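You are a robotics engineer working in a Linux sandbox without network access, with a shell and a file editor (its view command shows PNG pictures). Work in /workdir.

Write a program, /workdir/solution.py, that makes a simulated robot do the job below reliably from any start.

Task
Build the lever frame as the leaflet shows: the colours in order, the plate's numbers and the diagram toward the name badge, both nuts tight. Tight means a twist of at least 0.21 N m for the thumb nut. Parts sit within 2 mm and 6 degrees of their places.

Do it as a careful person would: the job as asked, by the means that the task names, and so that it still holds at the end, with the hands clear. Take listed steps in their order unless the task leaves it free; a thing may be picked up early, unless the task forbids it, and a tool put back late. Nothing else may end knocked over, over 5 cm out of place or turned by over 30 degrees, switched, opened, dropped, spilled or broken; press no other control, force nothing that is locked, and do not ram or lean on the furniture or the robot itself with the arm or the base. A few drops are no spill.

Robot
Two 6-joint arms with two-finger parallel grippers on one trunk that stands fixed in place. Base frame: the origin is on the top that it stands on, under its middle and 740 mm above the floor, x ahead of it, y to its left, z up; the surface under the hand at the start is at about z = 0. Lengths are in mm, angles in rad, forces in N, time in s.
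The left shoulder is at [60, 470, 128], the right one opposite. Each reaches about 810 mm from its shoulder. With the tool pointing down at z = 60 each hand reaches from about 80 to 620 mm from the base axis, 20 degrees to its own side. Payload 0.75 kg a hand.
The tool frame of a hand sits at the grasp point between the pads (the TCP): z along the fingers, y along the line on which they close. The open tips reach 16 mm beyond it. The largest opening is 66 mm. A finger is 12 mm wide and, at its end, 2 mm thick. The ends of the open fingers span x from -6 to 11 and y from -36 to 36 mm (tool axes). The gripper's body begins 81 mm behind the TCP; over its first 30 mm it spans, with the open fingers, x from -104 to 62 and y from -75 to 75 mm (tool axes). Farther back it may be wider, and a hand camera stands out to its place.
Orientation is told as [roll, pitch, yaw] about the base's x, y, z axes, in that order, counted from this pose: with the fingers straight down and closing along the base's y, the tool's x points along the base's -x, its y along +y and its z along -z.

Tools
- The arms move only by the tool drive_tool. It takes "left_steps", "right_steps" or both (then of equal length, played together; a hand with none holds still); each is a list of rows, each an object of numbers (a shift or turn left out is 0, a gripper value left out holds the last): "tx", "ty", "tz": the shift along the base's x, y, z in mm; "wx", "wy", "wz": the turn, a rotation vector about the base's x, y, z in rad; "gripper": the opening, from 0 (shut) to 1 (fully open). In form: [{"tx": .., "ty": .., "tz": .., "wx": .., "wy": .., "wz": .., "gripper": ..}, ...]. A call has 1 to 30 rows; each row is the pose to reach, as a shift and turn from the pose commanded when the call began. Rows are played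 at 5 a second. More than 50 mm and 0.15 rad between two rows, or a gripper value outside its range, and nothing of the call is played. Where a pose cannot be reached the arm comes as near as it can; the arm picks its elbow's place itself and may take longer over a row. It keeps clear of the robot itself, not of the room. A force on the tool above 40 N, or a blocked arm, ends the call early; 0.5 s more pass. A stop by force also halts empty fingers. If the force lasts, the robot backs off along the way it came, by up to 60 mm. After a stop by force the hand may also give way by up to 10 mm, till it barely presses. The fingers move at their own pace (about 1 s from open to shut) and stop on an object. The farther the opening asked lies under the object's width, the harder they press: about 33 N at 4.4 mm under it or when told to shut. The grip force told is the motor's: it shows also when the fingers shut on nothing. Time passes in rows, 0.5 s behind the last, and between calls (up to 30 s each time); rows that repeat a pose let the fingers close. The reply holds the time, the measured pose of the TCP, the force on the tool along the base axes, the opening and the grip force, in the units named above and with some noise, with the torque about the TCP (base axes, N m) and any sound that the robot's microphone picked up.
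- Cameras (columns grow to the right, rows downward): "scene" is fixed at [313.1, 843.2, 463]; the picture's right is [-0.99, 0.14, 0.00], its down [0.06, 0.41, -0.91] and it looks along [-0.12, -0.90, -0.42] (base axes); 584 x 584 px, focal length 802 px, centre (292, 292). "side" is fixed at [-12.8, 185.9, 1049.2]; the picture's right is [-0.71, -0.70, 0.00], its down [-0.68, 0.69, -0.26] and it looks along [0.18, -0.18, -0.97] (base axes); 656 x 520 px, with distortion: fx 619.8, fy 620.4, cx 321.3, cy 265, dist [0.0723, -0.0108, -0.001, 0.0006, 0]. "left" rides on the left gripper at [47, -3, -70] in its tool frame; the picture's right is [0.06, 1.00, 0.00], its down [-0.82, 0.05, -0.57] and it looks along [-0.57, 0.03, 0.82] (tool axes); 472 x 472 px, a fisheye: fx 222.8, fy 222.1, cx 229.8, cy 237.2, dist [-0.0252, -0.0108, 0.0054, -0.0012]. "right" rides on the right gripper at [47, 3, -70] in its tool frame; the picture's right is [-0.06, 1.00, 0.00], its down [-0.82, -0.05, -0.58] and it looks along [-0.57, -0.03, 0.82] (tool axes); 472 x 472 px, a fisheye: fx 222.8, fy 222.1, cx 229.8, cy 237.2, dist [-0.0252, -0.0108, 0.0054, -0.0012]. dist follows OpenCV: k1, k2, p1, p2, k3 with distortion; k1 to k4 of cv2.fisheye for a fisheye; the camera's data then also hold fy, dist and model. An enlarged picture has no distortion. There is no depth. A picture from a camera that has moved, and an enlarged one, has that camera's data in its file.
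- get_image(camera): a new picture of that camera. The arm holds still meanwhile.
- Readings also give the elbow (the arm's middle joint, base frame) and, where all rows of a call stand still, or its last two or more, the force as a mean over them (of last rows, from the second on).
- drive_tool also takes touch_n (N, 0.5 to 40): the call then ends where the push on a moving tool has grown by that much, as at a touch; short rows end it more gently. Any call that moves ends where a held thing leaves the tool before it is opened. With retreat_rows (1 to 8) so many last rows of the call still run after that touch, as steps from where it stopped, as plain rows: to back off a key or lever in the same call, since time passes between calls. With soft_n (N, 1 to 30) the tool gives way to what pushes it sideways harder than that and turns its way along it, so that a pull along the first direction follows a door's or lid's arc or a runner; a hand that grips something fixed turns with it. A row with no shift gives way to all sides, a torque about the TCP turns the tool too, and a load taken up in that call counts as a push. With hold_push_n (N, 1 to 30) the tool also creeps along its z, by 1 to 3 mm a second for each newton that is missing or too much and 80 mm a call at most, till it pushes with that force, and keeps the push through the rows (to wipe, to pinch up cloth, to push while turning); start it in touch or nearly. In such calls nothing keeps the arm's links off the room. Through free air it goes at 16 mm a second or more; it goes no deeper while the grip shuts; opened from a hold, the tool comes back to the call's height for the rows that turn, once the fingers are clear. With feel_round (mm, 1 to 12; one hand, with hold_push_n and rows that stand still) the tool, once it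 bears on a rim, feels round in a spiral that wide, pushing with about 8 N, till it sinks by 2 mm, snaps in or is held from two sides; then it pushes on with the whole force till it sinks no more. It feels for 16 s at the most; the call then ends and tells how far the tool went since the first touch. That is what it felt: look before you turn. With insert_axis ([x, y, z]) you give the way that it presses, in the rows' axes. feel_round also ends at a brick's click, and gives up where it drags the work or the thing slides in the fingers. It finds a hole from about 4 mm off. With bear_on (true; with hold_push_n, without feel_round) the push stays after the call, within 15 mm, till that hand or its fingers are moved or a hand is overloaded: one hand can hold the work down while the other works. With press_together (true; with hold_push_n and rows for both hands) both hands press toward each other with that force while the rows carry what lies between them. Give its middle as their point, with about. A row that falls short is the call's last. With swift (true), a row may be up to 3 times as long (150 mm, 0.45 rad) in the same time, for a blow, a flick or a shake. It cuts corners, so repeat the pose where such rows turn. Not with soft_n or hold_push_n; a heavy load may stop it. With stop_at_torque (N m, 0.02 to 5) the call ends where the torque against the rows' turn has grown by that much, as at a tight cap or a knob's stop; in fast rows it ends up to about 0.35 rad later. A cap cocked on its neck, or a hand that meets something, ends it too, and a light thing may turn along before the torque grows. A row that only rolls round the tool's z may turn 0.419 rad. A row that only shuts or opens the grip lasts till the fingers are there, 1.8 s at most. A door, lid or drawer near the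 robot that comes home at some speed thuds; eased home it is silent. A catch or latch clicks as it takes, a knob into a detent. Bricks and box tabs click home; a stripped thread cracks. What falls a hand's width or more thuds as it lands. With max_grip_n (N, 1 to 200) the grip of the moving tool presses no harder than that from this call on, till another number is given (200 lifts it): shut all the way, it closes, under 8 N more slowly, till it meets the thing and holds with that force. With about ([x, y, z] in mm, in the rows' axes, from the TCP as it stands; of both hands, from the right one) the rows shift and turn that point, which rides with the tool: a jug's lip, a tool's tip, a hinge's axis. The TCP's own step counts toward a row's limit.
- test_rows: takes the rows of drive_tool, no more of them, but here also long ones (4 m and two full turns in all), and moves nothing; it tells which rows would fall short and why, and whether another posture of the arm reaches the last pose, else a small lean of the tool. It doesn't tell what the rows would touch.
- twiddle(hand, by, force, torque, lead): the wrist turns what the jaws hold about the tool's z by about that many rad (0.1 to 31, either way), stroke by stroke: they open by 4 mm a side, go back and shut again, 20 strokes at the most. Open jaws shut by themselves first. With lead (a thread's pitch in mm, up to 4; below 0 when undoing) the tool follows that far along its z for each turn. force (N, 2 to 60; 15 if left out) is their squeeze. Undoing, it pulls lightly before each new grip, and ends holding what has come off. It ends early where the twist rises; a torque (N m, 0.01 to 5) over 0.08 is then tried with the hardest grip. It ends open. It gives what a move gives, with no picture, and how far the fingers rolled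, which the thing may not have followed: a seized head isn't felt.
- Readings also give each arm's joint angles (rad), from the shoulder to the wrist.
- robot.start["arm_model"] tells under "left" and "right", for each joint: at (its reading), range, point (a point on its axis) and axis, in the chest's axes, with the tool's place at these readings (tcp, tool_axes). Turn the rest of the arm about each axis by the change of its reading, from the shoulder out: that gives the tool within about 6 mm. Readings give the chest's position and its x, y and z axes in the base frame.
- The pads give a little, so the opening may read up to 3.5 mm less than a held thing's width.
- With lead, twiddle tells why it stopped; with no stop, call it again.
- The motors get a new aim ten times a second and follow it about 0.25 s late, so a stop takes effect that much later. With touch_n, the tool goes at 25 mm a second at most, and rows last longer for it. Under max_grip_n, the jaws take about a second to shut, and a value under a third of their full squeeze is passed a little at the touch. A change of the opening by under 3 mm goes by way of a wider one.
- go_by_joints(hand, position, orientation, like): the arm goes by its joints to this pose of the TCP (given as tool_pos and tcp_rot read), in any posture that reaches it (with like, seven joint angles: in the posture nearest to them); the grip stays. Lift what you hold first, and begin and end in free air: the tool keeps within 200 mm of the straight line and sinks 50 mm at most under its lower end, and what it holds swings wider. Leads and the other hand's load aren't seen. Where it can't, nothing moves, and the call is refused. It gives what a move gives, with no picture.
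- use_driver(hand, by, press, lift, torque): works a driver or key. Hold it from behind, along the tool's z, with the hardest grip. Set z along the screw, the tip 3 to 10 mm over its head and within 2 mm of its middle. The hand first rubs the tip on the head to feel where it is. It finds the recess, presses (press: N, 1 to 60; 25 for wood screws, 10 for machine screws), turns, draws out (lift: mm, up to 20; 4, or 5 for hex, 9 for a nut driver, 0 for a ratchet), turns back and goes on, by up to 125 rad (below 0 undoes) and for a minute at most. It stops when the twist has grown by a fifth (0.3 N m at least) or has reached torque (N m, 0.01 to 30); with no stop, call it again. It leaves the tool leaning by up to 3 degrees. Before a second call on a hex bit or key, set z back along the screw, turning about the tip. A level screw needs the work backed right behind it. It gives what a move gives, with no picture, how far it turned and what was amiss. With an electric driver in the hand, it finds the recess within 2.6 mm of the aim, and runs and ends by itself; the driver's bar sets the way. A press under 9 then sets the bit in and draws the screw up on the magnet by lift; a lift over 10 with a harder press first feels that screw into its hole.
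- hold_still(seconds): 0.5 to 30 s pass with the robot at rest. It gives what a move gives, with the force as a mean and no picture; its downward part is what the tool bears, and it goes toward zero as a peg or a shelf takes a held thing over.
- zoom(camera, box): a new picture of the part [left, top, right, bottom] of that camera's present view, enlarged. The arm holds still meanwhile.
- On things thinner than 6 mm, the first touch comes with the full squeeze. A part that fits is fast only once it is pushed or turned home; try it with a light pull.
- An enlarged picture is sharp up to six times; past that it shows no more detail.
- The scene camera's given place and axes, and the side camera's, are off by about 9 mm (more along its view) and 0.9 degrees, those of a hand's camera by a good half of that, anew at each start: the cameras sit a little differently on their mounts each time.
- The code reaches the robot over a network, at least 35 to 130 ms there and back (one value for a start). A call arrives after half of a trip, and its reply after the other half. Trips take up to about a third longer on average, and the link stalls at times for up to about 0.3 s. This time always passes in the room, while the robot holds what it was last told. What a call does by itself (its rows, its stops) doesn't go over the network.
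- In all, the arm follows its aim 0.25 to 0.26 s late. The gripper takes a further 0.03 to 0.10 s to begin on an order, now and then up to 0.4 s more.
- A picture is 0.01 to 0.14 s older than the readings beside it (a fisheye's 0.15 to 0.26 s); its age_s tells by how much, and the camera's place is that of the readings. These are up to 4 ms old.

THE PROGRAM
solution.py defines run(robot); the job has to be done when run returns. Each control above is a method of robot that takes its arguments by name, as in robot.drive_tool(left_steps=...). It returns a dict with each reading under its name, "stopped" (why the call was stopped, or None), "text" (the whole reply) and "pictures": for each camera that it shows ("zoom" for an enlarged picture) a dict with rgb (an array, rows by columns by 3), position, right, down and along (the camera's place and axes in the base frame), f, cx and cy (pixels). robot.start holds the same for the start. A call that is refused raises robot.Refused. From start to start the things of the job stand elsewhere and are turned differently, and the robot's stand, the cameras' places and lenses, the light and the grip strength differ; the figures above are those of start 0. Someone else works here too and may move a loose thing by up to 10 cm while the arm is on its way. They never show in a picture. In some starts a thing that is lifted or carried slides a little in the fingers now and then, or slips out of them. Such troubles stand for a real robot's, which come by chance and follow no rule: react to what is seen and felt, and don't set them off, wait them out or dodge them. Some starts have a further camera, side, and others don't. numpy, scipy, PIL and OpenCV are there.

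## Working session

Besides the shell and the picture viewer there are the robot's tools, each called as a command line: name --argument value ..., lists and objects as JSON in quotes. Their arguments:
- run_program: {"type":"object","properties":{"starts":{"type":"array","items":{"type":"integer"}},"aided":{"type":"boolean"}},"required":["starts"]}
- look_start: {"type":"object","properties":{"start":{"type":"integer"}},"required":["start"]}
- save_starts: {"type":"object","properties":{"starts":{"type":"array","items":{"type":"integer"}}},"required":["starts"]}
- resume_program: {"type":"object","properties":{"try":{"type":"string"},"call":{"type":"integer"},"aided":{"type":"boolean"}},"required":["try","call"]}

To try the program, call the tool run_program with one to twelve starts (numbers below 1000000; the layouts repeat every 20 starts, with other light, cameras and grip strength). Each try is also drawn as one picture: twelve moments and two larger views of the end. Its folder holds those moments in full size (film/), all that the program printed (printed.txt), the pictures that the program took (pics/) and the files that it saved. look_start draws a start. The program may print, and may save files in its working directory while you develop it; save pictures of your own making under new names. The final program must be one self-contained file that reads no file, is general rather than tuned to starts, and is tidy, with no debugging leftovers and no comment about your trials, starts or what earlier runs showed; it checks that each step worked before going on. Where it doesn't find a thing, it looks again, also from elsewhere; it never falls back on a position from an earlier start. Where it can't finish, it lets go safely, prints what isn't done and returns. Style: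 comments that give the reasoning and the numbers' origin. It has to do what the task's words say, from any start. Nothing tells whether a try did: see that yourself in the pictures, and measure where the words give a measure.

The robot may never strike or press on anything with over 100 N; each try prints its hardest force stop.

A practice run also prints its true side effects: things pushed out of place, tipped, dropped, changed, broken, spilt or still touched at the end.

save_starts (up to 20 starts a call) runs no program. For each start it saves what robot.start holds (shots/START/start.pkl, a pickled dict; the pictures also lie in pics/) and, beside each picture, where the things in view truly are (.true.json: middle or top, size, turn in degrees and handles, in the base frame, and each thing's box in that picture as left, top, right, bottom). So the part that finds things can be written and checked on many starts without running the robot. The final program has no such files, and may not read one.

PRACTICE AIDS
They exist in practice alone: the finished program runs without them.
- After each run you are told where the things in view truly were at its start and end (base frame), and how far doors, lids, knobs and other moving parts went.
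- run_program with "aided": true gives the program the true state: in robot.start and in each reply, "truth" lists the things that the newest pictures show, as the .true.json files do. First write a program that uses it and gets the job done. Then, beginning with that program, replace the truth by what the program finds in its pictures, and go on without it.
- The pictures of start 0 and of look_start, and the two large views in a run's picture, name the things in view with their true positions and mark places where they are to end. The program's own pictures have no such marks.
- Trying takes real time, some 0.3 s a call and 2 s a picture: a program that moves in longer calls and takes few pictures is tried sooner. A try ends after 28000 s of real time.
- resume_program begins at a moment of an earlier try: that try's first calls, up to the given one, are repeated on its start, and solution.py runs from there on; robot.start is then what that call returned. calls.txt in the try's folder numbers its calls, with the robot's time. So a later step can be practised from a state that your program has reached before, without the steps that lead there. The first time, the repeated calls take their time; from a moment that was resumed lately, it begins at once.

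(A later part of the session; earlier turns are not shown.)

```bash
cd /workdir && cat src/p6_handle.py
```

```text
# ----------------------------------------------------------------------------------------------
# Taking a part, however it has come to lie, and getting over mishaps
# ----------------------------------------------------------------------------------------------

TWELVE = np.arange(12) * np.pi / 6
# The hold for fitting a shape: the tool's pose in its axes, and its width between the fingers.
HOLDS = {
    LEVER: (hand_at(0, PAD_X - 2, 97, QUARTER), 6),
    PILLAR: (hand_at(PAD_X, 0, TIPS + 12), 18),
    # Off its middle, so that the camera comes down beyond the last lever.
    PLATE: (hand_at(55, 0, TIPS - 6, np.pi), 50),
    NUT: (hand_at(PAD_X, 0, TIPS + 2.5), 29),
    # It hangs from its middle; the hand leans, or the wrist would not reach as far as the groove.
    DIAGRAM: (pose((15, 0, DIAGRAM_TOP - 4), (0, 0.5, 0)) @ hand_at(0, 0, 0, np.pi), 5)}
# Where else the fingertips can take a shape: a point of it, and each yaw with the width there.
PINCHES = {
    LEVER: ((0, -2, 55), [(0, 11), (QUARTER, 6), (np.pi, 11), (-QUARTER, 6)]),
    PILLAR: ((0, 0, 22), [(yaw, 18) for yaw in TWELVE]),
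    PLATE: ((0, 0, 3), [(0, 50), (np.pi, 50)]),
    NUT: ((0, 0, 9), [(yaw, 29) for yaw in TWELVE]),
    DIAGRAM: ((0, 0, DIAGRAM_TOP - 15), [(0, 5), (np.pi, 5)])}
# How a part that cannot be stood up at once is laid on the table.
TOPPLED = {LEVER: [pose((-17 * s, 0, 8.9), (0, s * QUARTER, 0)) for s in (1, -1)]
           + [pose((0, 17 * s, 21.8), (s * QUARTER, 0, 0)) for s in (1, -1)],
           PILLAR: [pose((-17, 0, 8.95), (0, QUARTER, 0))],
           NUT: [pose((-9, 0, 14.5), (0, QUARTER, 0)), pose((0, 0, NUT_TOP), (np.pi, 0, 0))]}
# Spots on the bare strip of table between the robot and the work; both hands reach the first ones.
SPARE_SPOTS = [(165, 15), (150, -50), (150, 80), (135, 150), (135, -100), (110, 210), (110, -170),
               (110, 280), (110, -250), (95, 100), (95, -70)]


def holds(shape):
    tool, width = HOLDS[shape]
    return [(standing(0, 0, 0, yaw) @ tool, width) for yaw in (TWELVE if shape in ROUND_SHAPES else [0])]


def pinches(shape, leans):
    """Makeshift holds, with the hand at these leans and the tips 5 mm beyond the point."""
    point, sides = PINCHES[shape]
    tool = hand_at(PAD_X, 0, TIPS - 5)
    return [(standing(*point, yaw) @ pose(turn=(0, lean, 0)) @ tool, width)
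            for yaw, width in sides for lean in leans]


@functools.cache
def grasps_by_rank(shape):
    """First the holds for fitting. Then those that can stand the part on the table: at 0.8 rad the
    hand leans as much on taking a lying part as on standing it up. Last, those that only move it,
    or lay a nut that is upside down on its side without the hand's cameras meeting the table."""
    standing_up = [pinch for pinch in pinches(shape, (0.1, -0.1, 0.35, -0.35, 0.8, -0.8, 0.92, -0.92))
                   if headroom(pose((-200, 0, 0)) @ pinch[0]) > 2]
    others = pinches(shape, (1.25, -1.25, QUARTER, -QUARTER, 2.22, 2.35, -2.35, -2.48))
    return holds(shape), standing_up, others


class Handling(Watch):
    def worth(self, arm, tool, gap, part, least):
        """How handy this pose of the hand is; -inf if it leans too far or has less room than least."""
        if tool[2, 2] > -0.55 or abs(tool[2, 1]) > 0.4:
            return -np.inf
        room = self.room(arm, tool, gap, (part, self.other(arm)))       # that one will step aside
        if room <= least:
            return -np.inf
        return min(room, 12) - 3 * abs(roll_of(tool)) - 8 * tool[2, 2] - 30 * abs(tool[2, 1])

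    def choose(self, arm, part, place, grasps, least=-3):
        """The handiest of these grasps of a part at place, with its width and the fingers' opening."""
        floor = heights(part.shape, place).min()
        for spare in (22, 10):                  # between two levers there is room for 10 mm only
            options = []
            for grasp, width in grasps:
                tool, opening = place @ grasp, min(width + spare, WIDEST)
                if floor < PLATE_REST - 6:      # on a flat surface, the tips stay just above it
                    tips = corners(tool, span(5, PAD_X), [0], [TIPS])
                    tool = raised(tool, max(0, floor + 1 - tips[:, 2].min()))
                options.append((self.worth(arm, tool, opening, part, least), tool, width, opening))
            for worth, tool, width, opening in sorted(options, key=lambda option: -option[0]):
                if worth > -np.inf and arm.reaches(tool) and arm.reaches(raised(tool, 50)):
                    return inverse(place) @ tool, width, opening
        return None

    def take(self, arm, part, ranks=3):
        """Picks a part up with the best grasp there is, with this hand if it can, and returns which."""
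        places = [part.pose]
        if part.shape is PILLAR and tilt_of(part.pose) > 1:             # its two ends are alike
            places.append(part.pose @ pose((0, 0, PILLAR_TOP), (np.pi, 0, 0)))
        for grasps in grasps_by_rank(part.shape)[:ranks]:
            for hand, place in itertools.product((arm, self.other(arm)), places):
                choice = self.choose(hand, part, place, grasps)
                if choice:
                    part.pose = place
                    self.grasp(hand, part, *choice)
                    here = hand.pose
                    hand.move(raised(here, 16), pace=6, rest=0)     # gently off its peg or rim
                    hand.move(self.in_the_clear(hand, raised(here, 32), hand.gap), pace=20)
                    return hand
        return None

    def grasp(self, arm, part, grasp, width, opening):
        self.park(self.other(arm))
        over = heights(part.shape, part.pose).max() - apply(part.pose @ grasp, (0, 0, TIPS))[2]
        self.travel(arm, self.in_the_clear(arm, raised(part.pose @ grasp, over + 18), opening), opening)
        if self.glance(arm, part).support <= 0.55:
            self.miss(part, "is not where it was")
        tool = part.pose @ grasp
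        arm.move(pose((0, 0, arm.pose[2, 3] - tool[2, 3])) @ tool, raised(tool, over), tool, pace=12)
        arm.settle(tool, 0.9)
        arm.grip(0)
        say('gap', arm.gap, np.round(xyzw(inverse(tool) @ arm.pose), 1))
        if not width - 3.5 < arm.gap < width + 2:           # the pads give by up to 3.5 mm
            self.miss(part, f"is {width} mm wide, but the fingers closed to {arm.gap:.0f} mm")
        part.goes_with(arm)
        part.width = arm.gap
        # The fingers draw the part into their middle.
        part.local[1, 3] -= apply(part.local, apply(grasp, (0, 0, TIPS)))[1]

    def hold(self, arm):
        """The tool's pose in the axes of the part that it holds."""
        part = self.load(arm)
        grasp = inverse(part.local)
        if part.shape in ROUND_SHAPES:          # however a round part is turned, the hand is not
            grasp = standing(0, 0, 0, -roll_of(grasp)) @ grasp
        return grasp

    def let_go(self, arm, wider, rise):
        self.load(arm).goes_with(None)
        arm.grip(min(arm.gap + wider, WIDEST))
        if rise:
            arm.move(raised(arm.pose, rise), pace=12)

    def spare_place(self, arm, taker, spots):
        """Where to put the held part, upright if it can be, so that taker gets a better hold of it."""
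        part = self.load(arm)
        fitting, standing_up, _ = grasps_by_rank(part.shape)
        rests = [(np.eye(4), fitting)]
        rests += [(rest, standing_up) for rest in [np.eye(4)] + TOPPLED.get(part.shape, [])]
        grasp = self.hold(arm)
        for rest, wanted in rests:
            if part.shape in ROUND_SHAPES and abs(rest[2, 2]) < 0.5:    # it lies on any of its sides
                rest = min((rest @ standing(0, 0, 0, yaw) for yaw in TWELVE), key=lambda m: (m @ grasp)[2, 2])
            for spot in spots:
                places = [standing(*spot, 0, yaw) @ rest for yaw in TWELVE]
                options = [(self.worth(arm, raised(place @ grasp, 8), arm.gap + 16, None, 7), place)
                           for place in places]
                for worth, place in sorted(options, key=lambda option: -option[0]):
                    if worth > -np.inf and arm.reaches(place @ grasp):
                        part.carrier, local = None, part.local
                        fits = not taker or self.choose(taker, part, place, wanted, 4)
                        part.carrier, part.local = arm, local
                        if fits and self.way(arm, raised(place @ grasp, 35), arm.gap, 6):
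                            return place
                        if fits:
                            break
        raise Trouble(f"there is no room to put the {part.name} down")

    def set_down(self, arm, taker, spots=SPARE_SPOTS):
        """With no taker the part is only to be got rid of, and goes down by touch instead of by sight."""
        part = self.load(arm)
        self.park(self.other(arm))
        place = self.spare_place(arm, taker, spots)

        def at(z):
            return raised(place, z) @ self.hold(arm)

        self.travel(arm, at(35))
        if taker:
            self.sight(arm)
            arm.move(at(5), pace=12)
            arm.settle(at(5), 2, tries=2)
        for z in [-1.5] if taker else range(27, -2, -4):
            arm.move(at(z), touching=True, pace=2)
            if arm.pose[2, 3] > at(z)[2, 3] + 4:
                break
        top = heights(part.shape, place).max() - apply(arm.pose, (0, 0, TIPS))[2]
        self.let_go(arm, 16, max(top, 0) + 25)
        part.pose = pose((*(part.pose - place)[:2, 3], 0)) @ place
        if part.fell or tilt_of(place) > 0.1:   # it may have rolled or toppled
            self.forget(part, fell=True)

    def loose_neighbours(self, part, within):
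        """The parts near this one that are neither held nor fitted, the nearest first."""
        def distance(other):
            return clearance(part.shape, part.pose, other.shape, other.pose)

        return sorted((other for other in self.known if other.carrier is None
                       and other not in (part, self.base) and distance(other) < within), key=distance)

    def make_way(self, arm, part):
        """The hand is 160 mm wide, so to get at a part among others it puts the nearest one aside."""
        spots = sorted(SPARE_SPOTS, key=lambda spot: -np.linalg.norm(spot - part.pose[:2, 3]))
        for other in self.loose_neighbours(part, 110):
            hand = other.shape is not PLATE and self.take(arm, other, ranks=1)
            if hand:
                self.set_down(hand, hand, spots)
                if tilt_of(part.pose) > 0.1:    # it may have leaned on that one
                    self.forget(part)
                return
        self.miss(part, "lies where no hand can get at it")

    def fetch(self, arm, part):
        """Gets the part into this hand, in the hold for fitting it. If it lies out of the hand's
        reach, as the left stud's parts do, or has toppled, it goes by way of the table."""
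        for _ in range(9):
            if part.carrier is arm:
                off = difference(self.hold(arm), HOLDS[part.shape][0])
                if np.linalg.norm(off[:3]) < 20 and np.linalg.norm(off[3:]) < 0.2:
                    return self.park(self.other(arm))
            for hand in self.arms:
                if self.load(hand):
                    self.set_down(hand, arm if part.carrier is hand else hand)
            self.find([part])
            if not self.take(arm, part):
                self.make_way(arm, part)
        raise Trouble(f"the {arm.side} hand gets no good hold of the {part.name}")

    def free_fingers(self, arm):
        """Notes what has become of the hand's load, and backs the hand off, open if it is empty."""
        arm.note(self.robot.hold_still(seconds=0.5))
        load = self.load(arm)
        if load and arm.gap < 1.5:
            self.forget(load, fell=True)
        elif load and abs(arm.gap - load.width) > 3:
            load.fell = True
        if not self.load(arm) and arm.gap < WIDEST - 10:
            arm.grip(arm.gap + 10)
        self.back_off(arm)

    def recover(self, part):
        """After a mishap with this part: frees the hands, and looks at what may have moved."""
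        for arm in sorted(self.arms, key=lambda arm: not self.load(arm)):
            self.free_fingers(arm)
        if self.base not in self.known:
            self.find_base()
        for arm in self.arms:
            if self.load(arm) and self.load(arm).fell:
                self.set_down(arm, None)
        if part.carrier in self.arms:
            return
        # What fell may have knocked others over, and the stop for it comes some 130 mm late.
        near = self.loose_neighbours(part, 200 if part.fell else 80)
        for arm, _ in itertools.islice(self.lookouts(part.pose[:2, 3]), bool(near)):
            for other in near:
                if 0 < self.glance(arm, other).support <= 0.4:
                    self.forget(other, part.fell)
        self.find([part] + [other for other in self.parts if other is not part])
```

```bash
cd /workdir && cat src/p7_steps.py; (OMP_NUM_THREADS=1 timeout 1500 python3 tb.py 0 > /tmp/tb0.txt 2>&1 &) ; (OMP_NUM_THREADS=1 timeout 1500 python3 tb.py 1 > /tmp/tb1.txt 2>&1 &)
```

```text
# ----------------------------------------------------------------------------------------------
# The leaflet's steps
# ----------------------------------------------------------------------------------------------

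PLATE_Z = SLAB_TOP + PILLAR_TOP
NUT_Z = PLATE_Z + PLATE_TOP
HANDLE_TOP = SLAB_TOP + LEVER_TOP
STAR = np.arange(7) * 6 * np.pi / 7
THREAD_START = 65.0             # a nut slides this far down its stud before the thread takes it
LEDGE = 57.5                    # under its thread the stud is thicker, and a hole can catch there
STROKE = np.pi / 6              # either way; any farther and the fingers meet the end lever
# The wrist's own friction reads as 0.02 to 0.07 N m, and the hardest grip slips at 0.35 to 0.5.
SEATED = 0.135                  # N m: more than a free nut takes
TIGHT = 0.33                    # N m: the 0.21 asked, that friction, and twice the reading's noise


class Job(Handling):
    def dip_in(self, arm, eye, part, seat, corner, mouth, lean, way):
        """Sockets and groove have under 0.5 mm of play and no chamfer, and the arm is good to 1 mm.
        So the part leans, dips its lowest corner in, slides it into the mouth's corner, and stands up.

        way: the corner's places, in mm inward of and above the mouth's corner, and the lean's share."""
        inward, mark = -np.sign(corner), apply(seat, mouth)

        def at(x, y, z, share):
            dipped = pose(np.add(mouth, [x * inward[0], y * inward[1], z]), share * np.radians(lean))
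            return self.base.pose @ seat @ dipped @ pose(np.negative(corner)) @ self.hold(arm)

        self.travel(arm, at(*way[0]))
        if eye is not arm:
            self.travel(eye, self.base.pose @ pose((-60, -85, 225), (0.7, 0, 0)) @ hand_at(0, 0, 0, QUARTER), WIDEST)
            self.sight(arm, mark, eye)
        for _ in range(4):
            arm.move(at(2, 2, 9, 1), pace=10)
            self.sight(arm, mark, eye)
            arm.move(at(2, 2, 3, 1), pace=5)
            arm.settle(at(2, 2, 3, 1), 0.8, apply(part.local, corner), turn=0.015 if eye is arm else 0.008)
            arm.move(*[at(*place) for place in way[1:]], at(-0.5, -0.5, -mouth[2] - 0.5, 0),
                     touching=True, pace=1.5)
            self.sight(arm, mark, eye)
            say('SEAT', part.name, np.round(xyzw(inverse(self.base.pose @ seat) @ part.pose), 1))
            if self.height(part) < SLAB_TOP + 6:            # on the rim it would be 12 mm up
                self.let_go(arm, 9, 50)
                return self.confirm(eye, part, seat, 4)
            arm.move(at(0, 0, 6, 0), touching=True, pace=5)
        raise Trouble(f"the {part.name} does not go in")

    def set_lever(self, lever, x):
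        seat, lean = standing(x, ROW_Y, SLAB_TOP), (3, -4.5, 0)
        # The levers wait on the left, but the last socket may lie beyond the left arm's reach.
        farthest = self.base.pose @ seat @ pose((12, 0, 36), 0.5 * np.radians(lean)) @ HOLDS[LEVER][0]
        arm = self.right if self.left.posture(farthest, 0.06) is None else self.left
        self.fetch(arm, lever)
        way = [(12, 0, 24, 0.5), (2, 2, -2.5, 1), (-2, -2, -5, 1), (-1.5, -1.5, -9, 0.5)]
        self.dip_in(arm, arm, lever, seat, (-9, -22, 0), (-9.3, -22.3, GRID_TOP - SLAB_TOP), lean, way)

    def set_diagram(self, diagram):
        """The hand that holds the diagram sees it edge-on, so the other one watches from the front.
        It swings in the fingers if its foot drags, so it goes to one wall after the other."""
        self.fetch(self.right, diagram)
        way = [(2, 0, 24, 0.5), (3, 2, -2.5, 1), (3, -2, -4, 1), (2, -0.3, -5, 1), (-2, -0.3, -6, 1),
               (-2, -0.5, -9, 0.9)]
        self.dip_in(self.right, self.left, diagram, standing(0, GROOVE_Y, SLAB_TOP), (80, 6, 0),
                    (80.4, 6.4, GROOVE_TOP - SLAB_TOP), (-6, 3, 0), way)

    def over(self, arm, axis):
        """A function that gives the hand's pose for the held part at a height on this axis of the base."""
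        return lambda z, x=0, y=0: self.base.pose @ axis @ pose((x, y, z)) @ self.hold(arm)

    def push_past(self, arm, axis, height, radii):
        """Lowers the held part past a height at which it can catch, and returns whether it went.

        If it catches, it is stirred in a star, which crosses the middle from all sides."""
        part, at = self.load(arm), self.over(arm, axis)
        for radius in radii:
            star = [at(height - 4, radius * np.cos(a), radius * np.sin(a)) for a in STAR if radius]
            arm.move(*star, at(height - 7.5), touching=True, pace=1.7)
            self.sight(arm)
            say('PAST', height, radius, np.round(xyzw(inverse(self.base.pose @ axis) @ part.pose), 1), round(self.height(part) - height, 1))
            if self.height(part) < height - 2.5:
                return True
        return False

    def slip_on(self, arm, axis, top, mark, lookout):
        """Lines the held part's holes up over what ends at height top, and slips it on.

        lookout: how far above and beside that the part is while the camera takes aim."""
        part, at = self.load(arm), self.over(arm, axis)
        for _ in range(5):
            arm.move(at(top + lookout[0], lookout[1]), pace=10)
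            self.sight(arm, mark)
            arm.move(at(top + 3), pace=5)
            arm.settle(at(top + 3), 0.5, part.local[:3, 3], turn=0.006 if part.shape is PLATE else 0.015)
            say('over', np.round(xyzw(inverse(self.base.pose @ axis) @ part.pose), 1))
            if self.push_past(arm, axis, top, (0, 2.5)):
                return
            arm.move(at(top + 6), touching=True, pace=5)
        raise Trouble(f"the {part.name} does not slip on")

    def pass_ledge(self, arm, axis):
        if not self.push_past(arm, axis, LEDGE, (0, 1.5, 2.5, 3.5)):
            raise Trouble(f"the {self.load(arm).name} catches on a stud")

    def stud(self, side):
        """The hand that works at a stud, and the stud's axes: its camera goes on the outer side."""
        arm = self.right if side > 0 else self.left
        return arm, standing(side * STUD_X, ROW_Y, 0, np.pi * (side > 0))

    def put_on_stud(self, part, side):
        arm, stud = self.stud(side)
        self.fetch(arm, part)
        self.travel(arm, self.over(arm, stud)(STUD_TOP + 32, 12))
        # From 20 mm above and 12 mm aside, the camera sees the stud's top past the part.
        self.slip_on(arm, stud, STUD_TOP, apply(stud, (0, 0, STUD_TOP)), (20, 12))

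    def set_pillar(self, pillar, side):
        arm, stud = self.stud(side)
        self.put_on_stud(pillar, side)
        self.pass_ledge(arm, stud)
        # Any lower and the hand's body would meet the end lever; the pillar slides down the rest.
        arm.move(self.over(arm, stud)(SLAB_TOP + 9), touching=True, pace=4)
        self.let_go(arm, 12, 45)
        self.confirm(arm, pillar, raised(stud, SLAB_TOP), 5)

    def threaded(self, plate):
        """Whether some of the levers stand in the plate's slots."""
        place = inverse(self.base.pose) @ plate.pose
        return (np.hypot(place[0, 3], place[1, 3] - ROW_Y) < 12 and abs(yaw_of(place)) < 0.1
                and PLATE_Z - 5 < heights(PLATE, place).min() < HANDLE_TOP - 3)

    def slide_down(self, arm, axis, lowest):
        """A plate that rubs on the levers swings in the fingers and jams, so it goes down in stages,
        and is made level and lined up again before each."""
        plate, at = self.load(arm), self.over(arm, axis)
        for _ in range(10):
            height = self.height(plate)
            if height < lowest + 5:
                return
            arm.settle(at(height - 1), 0.7, plate.local[:3, 3], height=3, turn=0.008, tries=3)
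            arm.move(at(max(height - 15, lowest)), touching=True, pace=3)
            self.sight(arm)
            say('SLIDE', np.round(xyzw(inverse(self.base.pose @ axis) @ plate.pose), 1), round(self.height(plate), 1))
        raise Trouble("the plate sticks on the levers")

    def set_plate(self, plate):
        row = standing(0, ROW_Y, 0)
        handles = row @ pose((0, 1.5, 0))       # the middle of the levers' handles and catches
        if self.threaded(plate):                # a try has failed: take it near its higher end
            side = np.sign(plate.pose[2, 0]) or 1
            arm = self.stud(side)[0]
            self.grasp(arm, plate, hand_at(side * 95, 0, TIPS - 6, np.pi * (side > 0)), 50, WIDEST)
            self.sight(arm)
        else:
            side, arm = 1, self.right
            self.fetch(arm, plate)
            # Beside the levers the plate does not hide the base, and it can be made level again
            # if it has swung in the fingers.
            beside = functools.partial(self.over(arm, handles), HANDLE_TOP + 26, 0, -42)
            self.travel(arm, beside())
            self.sight(arm, (STUD_X, ROW_Y, STUD_TOP))
            arm.move(beside(), self.over(arm, handles)(HANDLE_TOP + 26), pace=10)
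        try:
            if self.height(plate) > HANDLE_TOP - 3:
                self.slip_on(arm, handles, HANDLE_TOP, None, (9, 0))
            self.slide_down(arm, handles, STUD_TOP + 12)
            if self.height(plate) > STUD_TOP - 3:
                self.slip_on(arm, row, STUD_TOP, (side * STUD_X, ROW_Y, STUD_TOP), (8, 0))
            self.pass_ledge(arm, row)
        except Trouble:
            if self.threaded(plate):            # pulled up askew, it would jam and lift the frame
                self.let_go(arm, 12, 0)
                self.forget(plate, fell=True)
            raise
        self.let_go(arm, 12, 95)
        self.confirm(arm, plate, raised(row, PLATE_Z), 3)

    def set_nut(self, nut, side):
        arm, stud = self.stud(side)
        place = inverse(self.base.pose @ stud) @ nut.pose
        if nut.carrier in self.arms or np.linalg.norm(place[:2, 3]) > 5 or place[2, 3] > STUD_TOP - 3:
            self.put_on_stud(nut, side)
            self.let_go(arm, 11, 0)
            z = THREAD_START
        else:                                   # its thread may have taken, so it is not pulled off
            z = np.clip(place[2, 3], NUT_Z, THREAD_START)
            self.park(self.other(arm))
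            above = self.base.pose @ stud @ raised(HOLDS[NUT][0], z + 25)
            self.travel(arm, self.in_the_clear(arm, above, 39), 39)
            arm.move(above, pace=10)
        self.tighten(arm, nut, stud, z + self.confirm(arm, nut, raised(stud, z), 4))

    def tighten(self, arm, nut, stud, z):
        """Runs the nut down with a light grip, which slips when it is home, and then tightens it.

        With a pitch of 1.25 mm it takes some 40 strokes; after every ten the hand takes aim anew."""
        def at(turn, height):
            return self.base.pose @ stud @ standing(0, 0, height, turn) @ hand_at(PAD_X - 0.5, 0, TIPS)

        def run_down(tips):
            """Up to ten light strokes; whether the twist rose beyond the wrist's own friction."""
            aim = tips
            for _ in range(10):
                arm.twist(at(-STROKE, aim), grip=0, squeeze=12)
                say('   s', arm.torque, arm.gap, np.round(xyzw(inverse(at(-STROKE, tips)) @ arm.pose), 1))
                if arm.gap < 24:
                    raise Trouble("the nut is not between the fingers")
                if arm.torque > SEATED:
                    return True
                aim += 0.4 * difference(at(-STROKE, tips), arm.pose)[2]     # the hand creeps
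                arm.twist(at(STROKE, aim), grip=39)
            return False

        def pull_tight(tips):
            """One stroke with the hardest grip, in steps that add 0.07 N m once the nut is seated."""
            for turn in np.arange(STROKE, -STROKE, -0.05):
                before = arm.torque
                arm.twist(at(turn, tips), grip=0 if turn == STROKE else None)
                say('   t', round(np.degrees(turn)), arm.torque, arm.gap, np.round(xyzw(inverse(at(turn, tips)) @ arm.pose), 1))
                if (before + arm.torque) / 2 > TIGHT:
                    return True
            return False

        home = False
        for _ in range(16):
            tips = max(z, NUT_Z + 4)
            arm.move(at(STROKE, tips), pace=5, grip=39)
            arm.settle(at(STROKE, tips), 0.7)
            felt = (pull_tight if home else run_down)(tips)
            arm.grip(39)
            if home and felt:
                arm.move(raised(at(0, tips), 25), pace=10)
                return self.confirm(arm, nut, raised(stud, NUT_Z), 3)
            arm.twist(at(0, tips))
            sunk = -self.confirm(arm, nut, raised(stud, z), 4)
            z -= sunk
            say('nut z', round(z, 1))
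            # The light grip may slip over the nut's corners unfelt, so its height counts as well:
            # ten strokes take a free nut down by 1.6 mm.
            home = not home and (felt or z < NUT_Z + 1.2 or sunk < 0.7)
        raise Trouble("the nut does not get tight")

    def take_stock(self):
        if self.base not in self.known:
            self.survey()
        self.known = [self.base]                # on a second try, one part may have passed for another
        self.find(self.levers)
        self.find([self.diagram, self.plate] + self.pillars + self.nuts)

    def steps(self):
        """What the leaflet shows, in its order: each step's name, its method, the part and its place."""
        steps = [(f"the {lever.name}", self.set_lever, lever, x) for lever, x in zip(self.levers, SOCKET_X)]
        sides = (("left", -1), ("right", 1))
        for parts in (self.pillars, self.nuts):
            parts.sort(key=lambda part: -part.pose[1, 3])
        steps += [(f"the {name} pillar", self.set_pillar, p, side) for p, (name, side) in zip(self.pillars, sides)]
        steps += [("the plate", self.set_plate, self.plate)]
        steps += [(f"the {name} nut", self.set_nut, n, side) for n, (name, side) in zip(self.nuts, sides)]
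        return steps + [("the diagram", self.set_diagram, self.diagram)]

    def manage(self, step, *arguments, tries=8):
        """Tries a step again and again, and returns whether it worked."""
        failed = 0
        while failed < tries:
            try:
                if failed and arguments:
                    self.recover(arguments[0])
                step(*arguments)
                return True
            except (Trouble, self.robot.Refused, np.linalg.LinAlgError) as trouble:
                print("Setback:", trouble)
                say('TROUBLE', trouble, report(self, *arguments[:1]))
                failed += 3 if isinstance(trouble, Lost) else 1     # that was many looks already
        return False

    def withdraw(self):
        """Leaves both hands empty and clear of the work."""
        def empty(arm):
            self.free_fingers(arm)
            if self.load(arm):
                self.set_down(arm, None)

        for step, arm in itertools.product((empty, self.park), self.arms):
            self.manage(functools.partial(step, arm), tries=2)


def run(robot):
    job = Job(robot)
    stocked = job.manage(job.take_stock)
    steps = job.steps()
    while stocked and steps and job.manage(*steps[0][1:]):
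        print("Fitted:", steps.pop(0)[0])
    job.withdraw()
    print("Not done: " + ", ".join(step[0] for step in steps) if steps else "The lever frame is built.")
```

```bash
cd /workdir && cat mock.py; cat src/dev_d.py; cat src/hooks.py; cat dev.py
```

```text
"""Logic test without the simulator: ideal vision, a crude world. python3 mock.py START SEED [slip] [move] [-v]"""
import sys,pickle,json,glob,time,collections
import numpy as np, cv2
for f in sorted(glob.glob('/workdir/src/p[0-9]*.py')): exec(compile(open(f).read(),f,'exec'))
np.set_printoptions(precision=1,suppress=True,linewidth=170)
VERB='-v' in sys.argv; args=[a for a in sys.argv[1:] if a[0]!='-']
START,SEED=int(args[0]),int(args[1]); SLIP=float(args[2]) if len(args)>2 else 0; MOVE=float(args[3]) if len(args)>3 else 0
ONLY=args[4] if len(args)>4 else ''
rng=np.random.default_rng(SEED)
def xyzw(m): return np.r_[m[:3,3],np.degrees(turn_of(m))]
def say(*a):
    if VERB or a[0] in('TROUBLE',): print(f'[{R.n} {R.t:.0f}]',*a)
def report(job,part=None): return ''
class Thing:
    def __init__(s,name,shape,p): s.name,s.shape,s.pose,s.holder,s.local=name,shape,p,None,None
SH={'base':BASE,'signal':LEVER,'pillar':PILLAR,'plate':PLATE,'nut':NUT,'diagram':DIAGRAM}
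W=[]
for c in ['scene','side','left','right']:
    try: th=json.load(open(f'shots/{START}/pics/000_{c}.true.json'))['things']
    except FileNotFoundError: continue
    for t in th:
        sh=next((v for k,v in SH.items() if k in t['name']),None)
        if sh and not any(np.linalg.norm(w.pose[:2,3]-t['centre'][:2])<3 for w in W):
            W.append(Thing(t['name'],sh,standing(*t['centre'][:2],{BASE:0,PLATE:18}.get(sh,6),np.radians(t['yaw']))))
assert len(W)==13,len(W)
B=next(w for w in W if w.shape is BASE)
class Refused(Exception): pass
class Robot:
    Refused=Refused
    def __init__(s):
        s.start=pickle.load(open(f'shots/{START}/start.pkl','rb')); s.t=0; s.n=0; s.k={}; s.calls=collections.Counter(); s.bumps={}
        for side in('left','right'):
            k=object.__new__(Arm); k.side=side; m,ch=s.start['arm_model'][side],np.array(s.start['chest position'])
            k.home=np.array(m['at'])[JOINTS]; k.points=np.array(m['point'])[JOINTS]+ch; k.axes=unit(np.array(m['axis'])[JOINTS]); k.limits=np.array(m['range'])[JOINTS]
            k.home_tool=from_axes(*m['tool_axes'],m['tcp']+ch); k.q=k.home.copy(); k.gap=66.; k.cmd=hand_at(*k.home_tool[:3,3]); k.qc=k.solve(k.cmd,k.q); k.bias=k.qc-k.q-DROOP*s.reach(k); k.tq=0.02
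            k.pic=s.start['pictures'][side]; k.mount=inverse(k.home_tool)@camera_of(k.pic); k.nut=None; k.squeeze=200; s.k[side]=k
    def reach(s,k): return np.linalg.norm((apply(k.forward(k.q)[0],(0,0,-110))-k.points[1])[:2])/400
    def reply(s,name,dt):
        s.n+=1; s.t+=dt+0.15; s.calls[name]+=1; out=dict(stopped=None,text='',time=s.t)
        for side,k in s.k.items():
            m=k.forward(k.q)[0]; r=(m@POINTING_DOWN)[:3,:3]
            out[side+'_tool_pos']=m[:3,3]; out[side+'_tcp_rot']=[np.arctan2(r[2,1],r[2,2]),-np.arcsin(r[2,0]),np.arctan2(r[1,0],r[0,0])]
            out[side+'_joint angles']=np.insert(k.q,2,0); out[side+'_finger_gap']=k.gap; out[side+'_ft_torque']=[0,0,k.tq]
        return out
    def hold_still(s,seconds): return s.reply('hold',seconds)
    def test_rows(s,**k): return s.reply('test',0)
    def get_image(s,camera,name=None):
        k=s.k[camera]; c=k.forward(k.q)[0]@k.mount; out=s.reply('pic',0)
        out['pictures']={name or camera:dict(k.pic,position=c[:3,3],right=c[:3,0],down=c[:3,1],along=c[:3,2])}; return out
    def zoom(s,camera,box):
        assert 0<=box[0]<box[2]<=472 and 0<=box[1]<box[3]<=472,box
        return s.get_image(camera,'zoom')
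    def land(s,w,fall):
        w.holder=None; loc=inverse(B.pose)@w.pose
        if not fall:
            seats={LEVER:[standing(x,ROW_Y,18) for x in SOCKET_X],PILLAR:[standing(x,ROW_Y,18) for x in(-122,122)],NUT:[standing(x,ROW_Y,65) for x in(-122,122)],PLATE:[standing(0,ROW_Y,PLATE_Z)],DIAGRAM:[standing(0,44,18)]}[w.shape]
            for seat in seats:
                if np.linalg.norm((loc[:3,3]-seat[:3,3])*[1,1,.5])<6:
                    w.pose=B.pose@seat
                    if w.shape in ROUND_SHAPES: w.pose=level(w.pose@standing(0,0,0,yaw_of(loc)),seat[2,3])
                    elif abs(wrap(yaw_of(loc)))>0.2: print('!! WRONG WAY ROUND',w.name)
                    return
            h=heights(w.shape,w.pose).min()
            if h>4: print('!! let go in the air',w.name,h)
            if tilt_of(w.pose)<0.15: w.pose=level(w.pose,0)
            else: w.pose=raised(w.pose,-h)
            if VERB: print('   put down',w.name,xyzw(w.pose))
            return
        rests=[np.eye(4)]+TOPPLED.get(w.shape,[])*3
        for _ in range(200):
            p=standing(*(w.pose[:2,3]+rng.normal(size=2)*(30+_)),0,rng.uniform(-np.pi,np.pi) if w.shape not in(PLATE,DIAGRAM) else yaw_of(w.pose)+rng.normal()*.2)@rests[rng.integers(len(rests))]
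            if all(clearance(w.shape,p,o.shape,o.pose)>1 for o in W if o is not w) and clearance(w.shape,p,LEAFLET,np.eye(4))>1: break
        w.pose=p; print(f'[{s.n}] ** dropped',w.name,xyzw(p))
    def fingers(s,k,g):
        tool=k.forward(k.q)[0]; held=next((w for w in W if w.holder is k),None)
        if g>k.gap+1 or g>60:
            k.gap=g; k.nut=None
            if held: s.land(held,False)
        elif g<k.gap-1 and not held and not k.nut:
            pts=np.array([(x,y,z) for x in(-1,3.7,8.5) for z in(4,8,11,13,15.5) for y in np.arange(-k.gap/2,k.gap/2,.25)])
            for w in W:
                if w is B: continue
                so=w.shape.solids_at(w.pose); ins=(so[...,:3]@apply(tool,pts).T+so[...,3:]<0).all(1).any(0)
                if ins.any():
                    lo,hi=pts[ins,1].min(),pts[ins,1].max()
                    if hi-lo<g: continue
                    k.gap=hi-lo-.5
                    if w.shape is NUT and k.gap>23: k.gap=28.
                    if w.shape is PILLAR and 13<k.gap<18: k.gap=17.
                    VERB and print('   grasp',w.name,xyzw(inverse(w.pose)@tool@POINTING_DOWN),lo,hi); loc=inverse(B.pose)@w.pose
                    if w.shape is NUT and abs(abs(loc[0,3])-122)<1 and abs(loc[1,3]-ROW_Y)<1: k.nut=w; return
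                    w.holder=k; w.local=inverse(tool)@w.pose; w.local[1,3]-=(lo+hi)/2; w.pose=tool@w.local; return
            k.gap=g
    def drive_tool(s,left_steps=None,right_steps=None,max_grip_n=None):
        k=s.k['left' if left_steps else 'right']; rows=left_steps or right_steps; assert 1<=len(rows)<=30; c0=k.cmd; dt=0.5
        if max_grip_n: k.squeeze=max_grip_n
        for r in rows:
            c=moved(c0,np.array([r[a] for a in('tx','ty','tz','wx','wy','wz')])); d=difference(c,k.cmd)
            assert np.linalg.norm(d[:3])<=50 and np.linalg.norm(d[3:])<=0.15,d
            k.cmd=c; dt+=0.2; before=k.forward(k.q)[0]
            try: k.qc=k.solve(c,k.qc)
            except Trouble: print('!! unreachable row',c[:3,3])
            if (k.qc<k.limits[:,0]).any() or (k.qc>k.limits[:,1]).any(): s.bumps.setdefault((k.side,'joint limit'),(s.n,k.qc.round(2))); 
            rc=s.reach(k); aim=k.qc-k.bias-DROOP*rc; lag=FRICTION_LAG*[1,rc,1,1,1,1]
            k.q=np.clip(k.q,aim-lag,aim+lag); tool=k.forward(k.q)[0]
            if 'gripper' in r: assert 0<=r['gripper']<=1; s.fingers(k,r['gripper']*66); dt+=0.6
            k.tq=0.02 if not k.nut else k.tq
            if k.nut:
                turn=-difference(tool,before)[5]; z=k.nut.pose[2,3]-turn*4/6.283; k.nut.pose[2,3]=max(z,NUT_Z)
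                if z<NUT_Z: k.tq=min(k.tq+turn*1.43,0.2 if k.squeeze<20 else .42)
            for w in W:
                if w.holder is k:
                    w.pose=tool@w.local
                    if ONLY in w.name and heights(w.shape,w.pose).min()>30 and np.linalg.norm(d[:3])>15 and rng.random()<SLIP: s.land(w,True); k.gap=0.3
            held=next((w for w in W if w.holder is k),None); o=s.k['right' if k.side=='left' else 'left']
            for nm,sh,p in [('hand',hand_shape(round(k.gap)),tool)]+([(held.name,held.shape,held.pose)] if held else []):
                for n2,s2,p2 in [(w.name,w.shape,w.pose) for w in W if w is not held and w is not k.nut]+[('leaflet',LEAFLET,np.eye(4)),('other hand',hand_shape(66),o.forward(o.q)[0])]:
                    if np.linalg.norm(p2[:3,3]-p[:3,3])>330 and n2!='leaflet': continue
                    fitting=nm!='hand' and(n2==B.name or 'plate' in nm and('signal' in n2 or 'pillar' in n2))
                    g=clearance(sh,p,s2,p2)
                    if g<-2.5 and not fitting: s.bumps.setdefault((k.side,nm,n2),(s.n,round(g,1)))
                if heights(sh,p).min()<-3: s.bumps.setdefault((k.side,nm,'table'),(s.n,round(heights(sh,p).min(),1)))
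            if MOVE and not held and np.linalg.norm(d[:3])>20 and rng.random()<MOVE:
                free=[w for w in W if not w.holder and ONLY in w.name and w is not B and np.linalg.norm((w.pose-B.pose)[:2,3])>140]
                if free:
                    w=min(free,key=lambda w:np.linalg.norm((w.pose-tool)[:2,3]))
                    for _ in range(50):
                        p=moved(w.pose,np.r_[rng.uniform(-70,70,2),0,0,0,rng.normal()*.2])
                        if all(clearance(w.shape,p,o.shape,o.pose)>5 for o in W if o is not w) and clearance(w.shape,p,LEAFLET,np.eye(4))>5 and clearance(w.shape,p,hand_shape(66),tool)>5: w.pose=p; print(f'[{s.n}] ** moved',w.name,xyzw(p)); break
        return s.reply('drive',dt)
R=Robot()
def fit(views,shape,guess,spread,blockers=NOTHING,pivot=(0,0,0),starts=4):
    if shape not in SH.values(): return Fit(np.eye(4),110,100,.9,np.eye(6)*1e3)
    for w in W:
        if w.shape is shape:
            p=w.pose; d=difference(inverse(guess)@p,np.eye(4))
            if shape in ROUND_SHAPES:
                per=np.pi/6 if shape is NUT else 1e-3; p=p@standing(0,0,0,-(d[5]-wrap(d[5],per))); d=difference(inverse(guess)@p,np.eye(4)); d[5]=0
            d[:3]=apply(inverse(guess)@p,pivot)-pivot
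            if (np.abs(d)<3.5*np.array(spread)+[.5,.5,.5,.01,.01,.01]).all():
                n=sum(Outline(v,shape,p,blockers).weights.sum() for v in views)
                if n>=8: return Fit(p,n,.9*n,.8,np.diag([100]*3+[1e7]*3))
    return Fit(guess,100,30,.2,np.eye(6))
def search(view,shape,rests,middle,half,yaws,blockers=NOTHING,most=8,possible=None):
    out=[]
    for w in W:
        if w.shape is shape and np.abs(w.pose[:2,3]-middle).max()<half and not w.holder and(possible is None or possible(w.pose)):
            ok=any(np.linalg.norm(difference(standing(*w.pose[:2,3],0,y)@standing(0,0,r[2,3])@from_axes(*r[:3,:3].T,(0,0,0)),w.pose)*[0,0,.025,1,1,1])<.35 for y in yaws for r in rests) or shape in ROUND_SHAPES and any(abs(tilt_of(r)-tilt_of(w.pose))<.2 and abs(r[2,3]-w.pose[2,3])<12 for r in rests)
            if ok and Outline(view,shape,w.pose,blockers).weights.sum()>.15*len(shape.points): out.append(w.pose)
    return out[:most]
def looks_like(view,shape,place,blockers): return True
def paint_of(view,place,blockers): return min(W,key=lambda w:np.linalg.norm((w.pose-place)[:3,3])).name.split()[0]
import builtins
def print(*a,**k):
    if VERB or not str(a[0]).startswith(('Fitted','Setback')): builtins.print(*a,**k)
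t=time.time(); run(R)
print('start',START,'seed',SEED,'sim',round(R.t),'cpu',round(time.time()-t),dict(R.calls),'\n bumps',R.bumps)
bad=[w.name for w in W if w is not B and (np.abs((inverse(B.pose)@w.pose)[:2,3])>[130,50]).any() or w.holder]
print(' ends',[k.forward(k.q)[0][:3,3] for k in R.k.values()],'OFF:',bad)
# drop harness: opens the fingers at a random moment after a grip
SALT = 1
ODDS = {LEVER: 0.4, PILLAR: 0.45, NUT: 0.5, PLATE: 0.4, DIAGRAM: 0.4}
CAP[0] = 2700
RNG, DUE, DONE = [None], {}, set()
_grasp = Handling.grasp
def grasp(self, arm, part, *a):
    DUE.pop(arm.side, None)
    _grasp(self, arm, part, *a)
    if id(part) not in DONE and RNG[0].random() < ODDS[part.shape]:
        DUE[arm.side] = (part, SPY[0].t + RNG[0].uniform(2, 9))
Handling.grasp = grasp
_play = Arm.play
def play(self, aims, grip=None, squeeze=200):
    part, due = DUE.get(self.side, (None, 0))
    if part is not None and part.carrier is self and grip is None:
        k = max(0, int((due - SPY[0].t) / 0.2) - 1)
        if k < len(aims):
            path = [self.aim]
            for aim in aims: path += line(path[-1], aim, 48, 0.14)
            path = path[1:]
            k = min(k, 24, len(path) - 1)
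            path = path[:k + 5]
            rows = [self.row(aim) for aim in path]
            rows[k]['gripper'] = min((self.gap + 7) / WIDEST, 1)
            self.note(self.robot.drive_tool(**{self.side + '_steps': rows}))
            self.aim = path[-1]
            _play(self, [self.aim], 0)
            self.goal = self.joints
            DONE.add(id(part)); del DUE[self.side]
            say('DROP', part.name, np.round(xyzw(path[k] @ part.local)))
            raise Trouble('fake slip')
    _play(self, aims, grip, squeeze)
Arm.play = play
def tighten(self, arm, nut, stud, z):
    arm.move(raised(arm.pose, 25), pace=10)
Job.tighten = tighten
def experiment(robot):
    RNG[0] = np.random.default_rng(int(abs(robot.start['left_tool_pos'][0] * 1000 + robot.start['right_tool_pos'][1] * 77)) + SALT)
    job = Job(robot)
    job.manage(job.take_stock)
    skip = False
    for name, *step in job.steps():
        if skip and step[1].shape in (PLATE, NUT): continue
        t = robot.t
        ok = job.manage(*step)
        if not ok or id(step[1]) in DONE: print('recovered' if ok else 'FAILED', name, 'dropped' if id(step[1]) in DONE else '', round(robot.t - t), 's, call', robot.n)
        if not ok:
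            job.withdraw()
            skip = skip or step[1].shape in (PILLAR, PLATE)
    job.withdraw()
_print = print
def print(*a, **k):
    if a[0] != 'Setback:': _print(*a, **k)
# ---- development hooks ----
import pickle, base64, zlib, time, os, traceback
np.set_printoptions(precision=2, suppress=True, linewidth=170)
LOG = dict(fits=[], moves=[], looks=[], truth=[], notes=[], replies=[], pics=[])
T0, CAP = [time.time()], [3600]
class Spy:
    def __init__(s, robot, n=0):
        s.r, s.n, s.start, s.Refused, s.t, s.truth = robot, n, robot.start, robot.Refused, 0, {}
        s.see(robot.start)
    def see(s, out):
        s.t = out.get('time', s.t)
        tr = out.get('truth')
        if tr:
            LOG['truth'].append((s.n, tr))
    def __getattr__(s, name):
        if name.startswith('__'): raise AttributeError(name)
        def call(**k):
            if time.time() - T0[0] > CAP[0]: raise RuntimeError('real-time cap')
            out = getattr(s.r, name)(**k); s.n += 1; s.see(out)
            for c, p in (out.get('pictures') or {}).items(): p['call'] = s.n; p['cam'] = c; LOG['pics'].append(s.n)
            if name not in ('zoom', 'get_image'):
                LOG['replies'].append((s.n, name, {a: b for a, b in k.items() if 'steps' not in a}, {a: b for a, b in out.items() if a not in ('pictures', 'truth', 'arm_model')}))
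            return out
        return call
SPY = [None]
def shape_name(shape):
    return next((k for k, v in globals().items() if v is shape), None) or shape
def light(v):
    return ({k: x for k, x in v.lens.items() if k != 'rgb'}, v.camera, v.blockers)
_fit = fit
def fit(views, shape, guess, spread, blockers=NOTHING, pivot=(0, 0, 0), starts=4):
    f = _fit(views, shape, guess, spread, blockers, pivot, starts)
    name = shape_name(shape)
    LOG['fits'].append(dict(views=[light(v) for v in views], shape=name if isinstance(name, str) else dict(name.__dict__), guess=guess, spread=spread, blockers=blockers, pivot=pivot, starts=starts,
                            pose=f.pose, support=f.support, count=f.count, weakest=f.weakest, information=f.information, n=SPY[0].n))
    return f
_move = Arm.move
def move(self, *a, **k):
    before = self.joints
    try: return _move(self, *a, **k)
    finally: LOG['moves'].append(dict(n=SPY[0].n, side=self.side, before=before, goal=self.goal, joints=self.joints, aim=self.solve(self.aim, self.joints), heading=self.heading, sag=self.sag, k=k,
                                      off=difference(self.pose, self.forward(self.goal + self.offsets)[0]), tool=self.pose))
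Arm.move = move
_look = Arm.look
def look(self, points=None):
    v = _look(self, points)
    LOG['looks'].append(dict(n=SPY[0].n, side=self.side, view=light(v), joints=self.joints, gap=self.gap, tool=self.pose, mount=self.mount, offsets=self.offsets))
    return v
Arm.look = look
def freeze(o):
    if isinstance(o, Spy): return ('@spy',)
    if isinstance(o, Shape): return ('@shape', shape_name(o))
    if isinstance(o, dict): return {k: freeze(v) for k, v in o.items()}
    if isinstance(o, list): return [freeze(v) for v in o]
    if isinstance(o, tuple): return ('@tuple', [freeze(v) for v in o])
    if type(o).__name__ in ('Arm', 'Job', 'Part', 'Fit'): return ('@obj', type(o).__name__, id(o), freeze(o.__dict__))
    if isinstance(o, np.ndarray) and o.dtype == np.uint8: return np.zeros_like(o)
    return o
def thaw(o, seen):
    if isinstance(o, tuple) and o and isinstance(o[0], str) and o[0][:1] == '@':
        if o[0] == '@spy': return SPY[0]
        if o[0] == '@tuple': return tuple(thaw(o[1], seen))
        if o[0] == '@shape': return globals()[o[1]]
        if o[2] not in seen:
            seen[o[2]] = x = object.__new__(globals()[o[1]]); x.__dict__.update(thaw(o[3], seen))
        return seen[o[2]]
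    if isinstance(o, dict): return {k: thaw(v, seen) for k, v in o.items()}
    if isinstance(o, list): return [thaw(v, seen) for v in o]
    return o
def checkpoint(job, name):
    SPY[0].hold_still(seconds=0.5)
    pickle.dump((SPY[0].n, freeze(job)), open(f'ck_{name}.pkl', 'wb')); say('checkpoint', name)
def restore():
    SPY[0].n, state = pickle.loads(zlib.decompress(base64.b64decode(CKPT)))
    job = thaw(state, {}); JOB.append(job)
    for p in job.levers + job.pillars + job.nuts + [job.base, job.plate, job.diagram]: p.__dict__.setdefault('fell', False); p.__dict__.setdefault('width', 0)
    job.parts = job.levers + job.pillars + job.nuts + [job.plate, job.diagram]
    for a in job.arms: a.__dict__.setdefault('bias', np.zeros(3))
    return job
def say(*a):
    with open('say.txt', 'a') as f: print(f'[{SPY[0].n} {SPY[0].t:.0f}s]', ' '.join(str(x) for x in a).replace('np.float64', '').replace('  ', ' ').replace('  ', ' '), file=f)
def xyzw(m): return np.r_[m[:3, 3], np.degrees(turn_of(m))]
JOB = []
_init = Bench.__init__
def init(self, robot): JOB.append(self); _init(self, robot)
Bench.__init__ = init
_run = globals().get('run')
def run(robot):
    SPY[0] = Spy(robot); t = T0[0] = time.time()
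    try: experiment(SPY[0])
    except Exception:
        traceback.print_exc(limit=-3, file=__import__('sys').stdout)
        if JOB: pickle.dump((SPY[0].n, freeze(JOB[-1])), open('ck_fail.pkl', 'wb'))
    finally:
        pickle.dump(LOG, open('log.pkl', 'wb')); print('calls', SPY[0].n, 'time', SPY[0].t, 'real', round(time.time() - t))

def truth_now(word):
    seen = {}
    for n, tr in LOG['truth'][-3:]:
        for t in tr:
            if word in t['name']: seen[(t['name'], *np.round(t['centre'], -1))] = t
    return [(t['centre'], t['yaw'], t['tilt']) for t in seen.values()]
def report(job, part=None):
    if part is None: return ''
    checkpoint(job, 'trouble%d' % SPY[0].n)
    return 'thought', np.round(xyzw(part.pose)), 'true', truth_now(part.name.split()[0]), 'base', truth_now('base')
_manage = Job.manage
def manage(self, step, *a, **k):
    if a: say('STEP', step.__name__, a[0].name)
    ok = _manage(self, step, *a, **k)
    if ok and a and (a[0] in (self.levers[-1], self.pillars[-1], self.plate, self.nuts[-1])): checkpoint(self, a[0].name.split()[-1])
    return ok
Job.manage = manage
import sys,pickle,json,time,glob,os
import numpy as np, cv2
for f in sorted(glob.glob('/workdir/src/p[0-9]*.py')): exec(open(f).read())
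from mont import mont
np.set_printoptions(precision=2,suppress=True,linewidth=170)
def xyzw(m): return np.r_[m[:3,3],np.degrees(turn_of(m))]
def overlay(view,items,scale=1,im=None):
    if im is None: im=cv2.resize(view.lens['rgb'][:,:,::-1],None,fx=scale,fy=scale,interpolation=cv2.INTER_CUBIC)
    for shape,place,bl in items:
        o=Outline(view,shape,place,bl)
        if not len(o.pixels): continue
        d=view.edge_offsets(o.pixels,o.normals,2)
        for u,n,e,w in zip(o.pixels,o.normals,d,o.weights):
            if w<0.05: continue
            p=(u+0.5)*scale-0.5; t=np.array([-n[1],n[0]])*1.2*scale**.5
            cv2.line(im,tuple(np.round((p-t)*16).astype(int)),tuple(np.round((p+t)*16).astype(int)),(0,255,0) if abs(e)<0.7 else (0,0,255),1,cv2.LINE_AA,4)
    return im
def truth(s):
    th={}
    for c in ['scene','side','left','right']:
        p=f'/workdir/shots/{s%20}/pics/000_{c}.true.json'
        if os.path.exists(p):
            for t in json.load(open(p))['things']: th[t['name']]=t
    return th
class Run:
    def __init__(s,name):
        s.dir=glob.glob(f'/workdir/runs/{name}')[0]; s.log=pickle.load(open(s.dir+'/log.pkl','rb')); s.__dict__.update(s.log); s.start=int(s.dir.split('start')[-1])
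        files=sorted(glob.glob(s.dir+'/pics/*.png'),key=lambda f:int(os.path.basename(f).split('_')[0]))
        calls=s.log.get('pics') or [int(l.split()[0]) for l in open(s.dir+'/calls.txt') if l.split()[-1] in('zoom','get_image')]
        s.file=dict(zip(calls[::-1],files[::-1]))
    def rgb(s,lens): return cv2.imread(s.file[lens['call']])[:,:,::-1].copy()
    def view(s,v): return View(dict(v[0],rgb=s.rgb(v[0])),v[1],v[2])
    def shape(s,f):
        if isinstance(f['shape'],str): return globals()[f['shape']]
        x=Shape(1); x.__dict__.update(f['shape']); return x
    def show(s,n,scale=1):
        "all fits made on the picture of call n"
        im=None
        for f in s.fits:
            for v in f['views']:
                if v[0]['call']==n: im=overlay(s.view(v),[(s.shape(f),f['pose'],f['blockers'])],scale,im)
        if im is None: im=cv2.resize(cv2.imread(s.file[n]),None,fx=scale,fy=scale)
        cv2.putText(im,str(n),(4,16),0,0.55,(0,255,255),2); return im
    def true(s,n=None):
        "newest truth of each thing up to call n"
        out={}
        for k,tr in s.truth:
            if n is not None and k>n: break
            for t in tr: out[t['name']]=t
        return out
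def mkarm(fr):
    a=object.__new__(Arm); a.__dict__.update(fr[3]); return a

def say(*a): print(*a)
def thaw(o, seen):
    if isinstance(o, tuple) and o and isinstance(o[0], str) and o[0][:1] == '@':
        if o[0] == '@spy': return None
        if o[0] == '@tuple': return tuple(thaw(o[1], seen))
        if o[0] == '@shape': return globals()[o[1]]
        if o[2] not in seen:
            seen[o[2]] = x = object.__new__(globals()[o[1]]); x.__dict__.update(thaw(o[3], seen))
        return seen[o[2]]
    if isinstance(o, dict): return {k: thaw(v, seen) for k, v in o.items()}
    if isinstance(o, list): return [thaw(v, seen) for v in o]
    return o
def loadjob(run,name='fail'): return thaw(pickle.load(open(glob.glob(f'/workdir/runs/{run}')[0]+f'/ck_{name}.pkl','rb'))[1],{})
```

```bash
sleep 240; cat /tmp/tb0.txt /tmp/tb1.txt | cut -c1-150 | head -90
```

```text
Traceback (most recent call last):
  File "/workdir/tb.py", line 30, in <module>
    x=setup(run,n,name)
  File "/workdir/tb.py", line 18, in setup
    for p in job.parts+[job.base]: p.__dict__.setdefault('width',0)
             ^^^^^^^^^
AttributeError: 'Job' object has no attribute 'parts'. Did you mean: 'arms'?
Traceback (most recent call last):
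  File "/workdir/tb.py", line 30, in <module>
    x=setup(run,n,name)
  File "/workdir/tb.py", line 18, in setup
    for p in job.parts+[job.base]: p.__dict__.setdefault('width',0)
             ^^^^^^^^^
AttributeError: 'Job' object has no attribute 'parts'. Did you mean: 'arms'?
```

```bash
cd /workdir && python3 - <<'E'
s=open('tb.py').read()
s=s.replace("    for p in job.parts+[job.base]: p.__dict__.setdefault('width',0)","    job.parts=job.levers+job.pillars+job.nuts+[job.plate,job.diagram]\n    for p in job.parts+[job.base]: p.__dict__.setdefault('width',0); p.__dict__.setdefault('fell',False)")
open('tb.py','w').write(s)
E
(OMP_NUM_THREADS=1 timeout 1500 python3 tb.py 0 > /tmp/tb0.txt 2>&1 &) ; (OMP_NUM_THREADS=1 timeout 1500 python3 tb.py 1 > /tmp/tb1.txt 2>&1 &) ; sleep 30; cat /tmp/tb0.txt /tmp/tb1.txt | cut -c1-150 | head -90
```

```text
29 32 332 plate [253.0, 0.0, 108.0] 23 vis rank None of 10  7s
29 32 338 plate [253.0, 0.0, 108.0] 23 vis rank None of 4  6s
29 32 345 plate [253.0, 0.0, 108.0] 23 vis rank None of 10  5s
29 36 345 nut [122.0, 29.0, 7.0] 180 vis rank 0 of 5 tilt 7 dz 6 yaw -175/127.0 2s
29 39 281 brown lever [49.0, 171.0, 9.0] 90 vis rank None of 10  6s
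29 34 76 yellow lever [289.0, 387.0, 42.0] 63 vis rank 0 of 10 tilt 68 dz -6 yaw -76/-78.0 2s
29 34 78 yellow lever [289.0, 387.0, 42.0] 63 vis rank 0 of 10 tilt 71 dz -4 yaw -108/-78.0 3s
29 34 80 yellow lever [289.0, 387.0, 42.0] 63 vis rank 0 of 8 tilt 92 dz -6 yaw 22/-78.0 2s
29 39 75 yellow lever [307.0, 391.0, 34.0] 72 vis rank None of 4  3s
29 39 77 yellow lever [307.0, 391.0, 34.0] 72 vis rank None of 9  2s
29 41 95 red lever [214.0, 382.0, 67.0] 0 vis rank 2 of 10 tilt 0 dz -2 yaw -85/-83.0 2s
30 34 217 pillar [151.0, 191.0, 8.0] 90 vis rank 0 of 10 tilt 110 dz 8 yaw 24/92.0 3s
30 34 221 pillar [151.0, 191.0, 8.0] 90 vis rank 0 of 10 tilt 95 dz 8 yaw -95/92.0 4s
30 34 228 pillar [151.0, 191.0, 8.0] 90 vis rank 0 of 7 tilt 90 dz 24 yaw 96/92.0 3s
```

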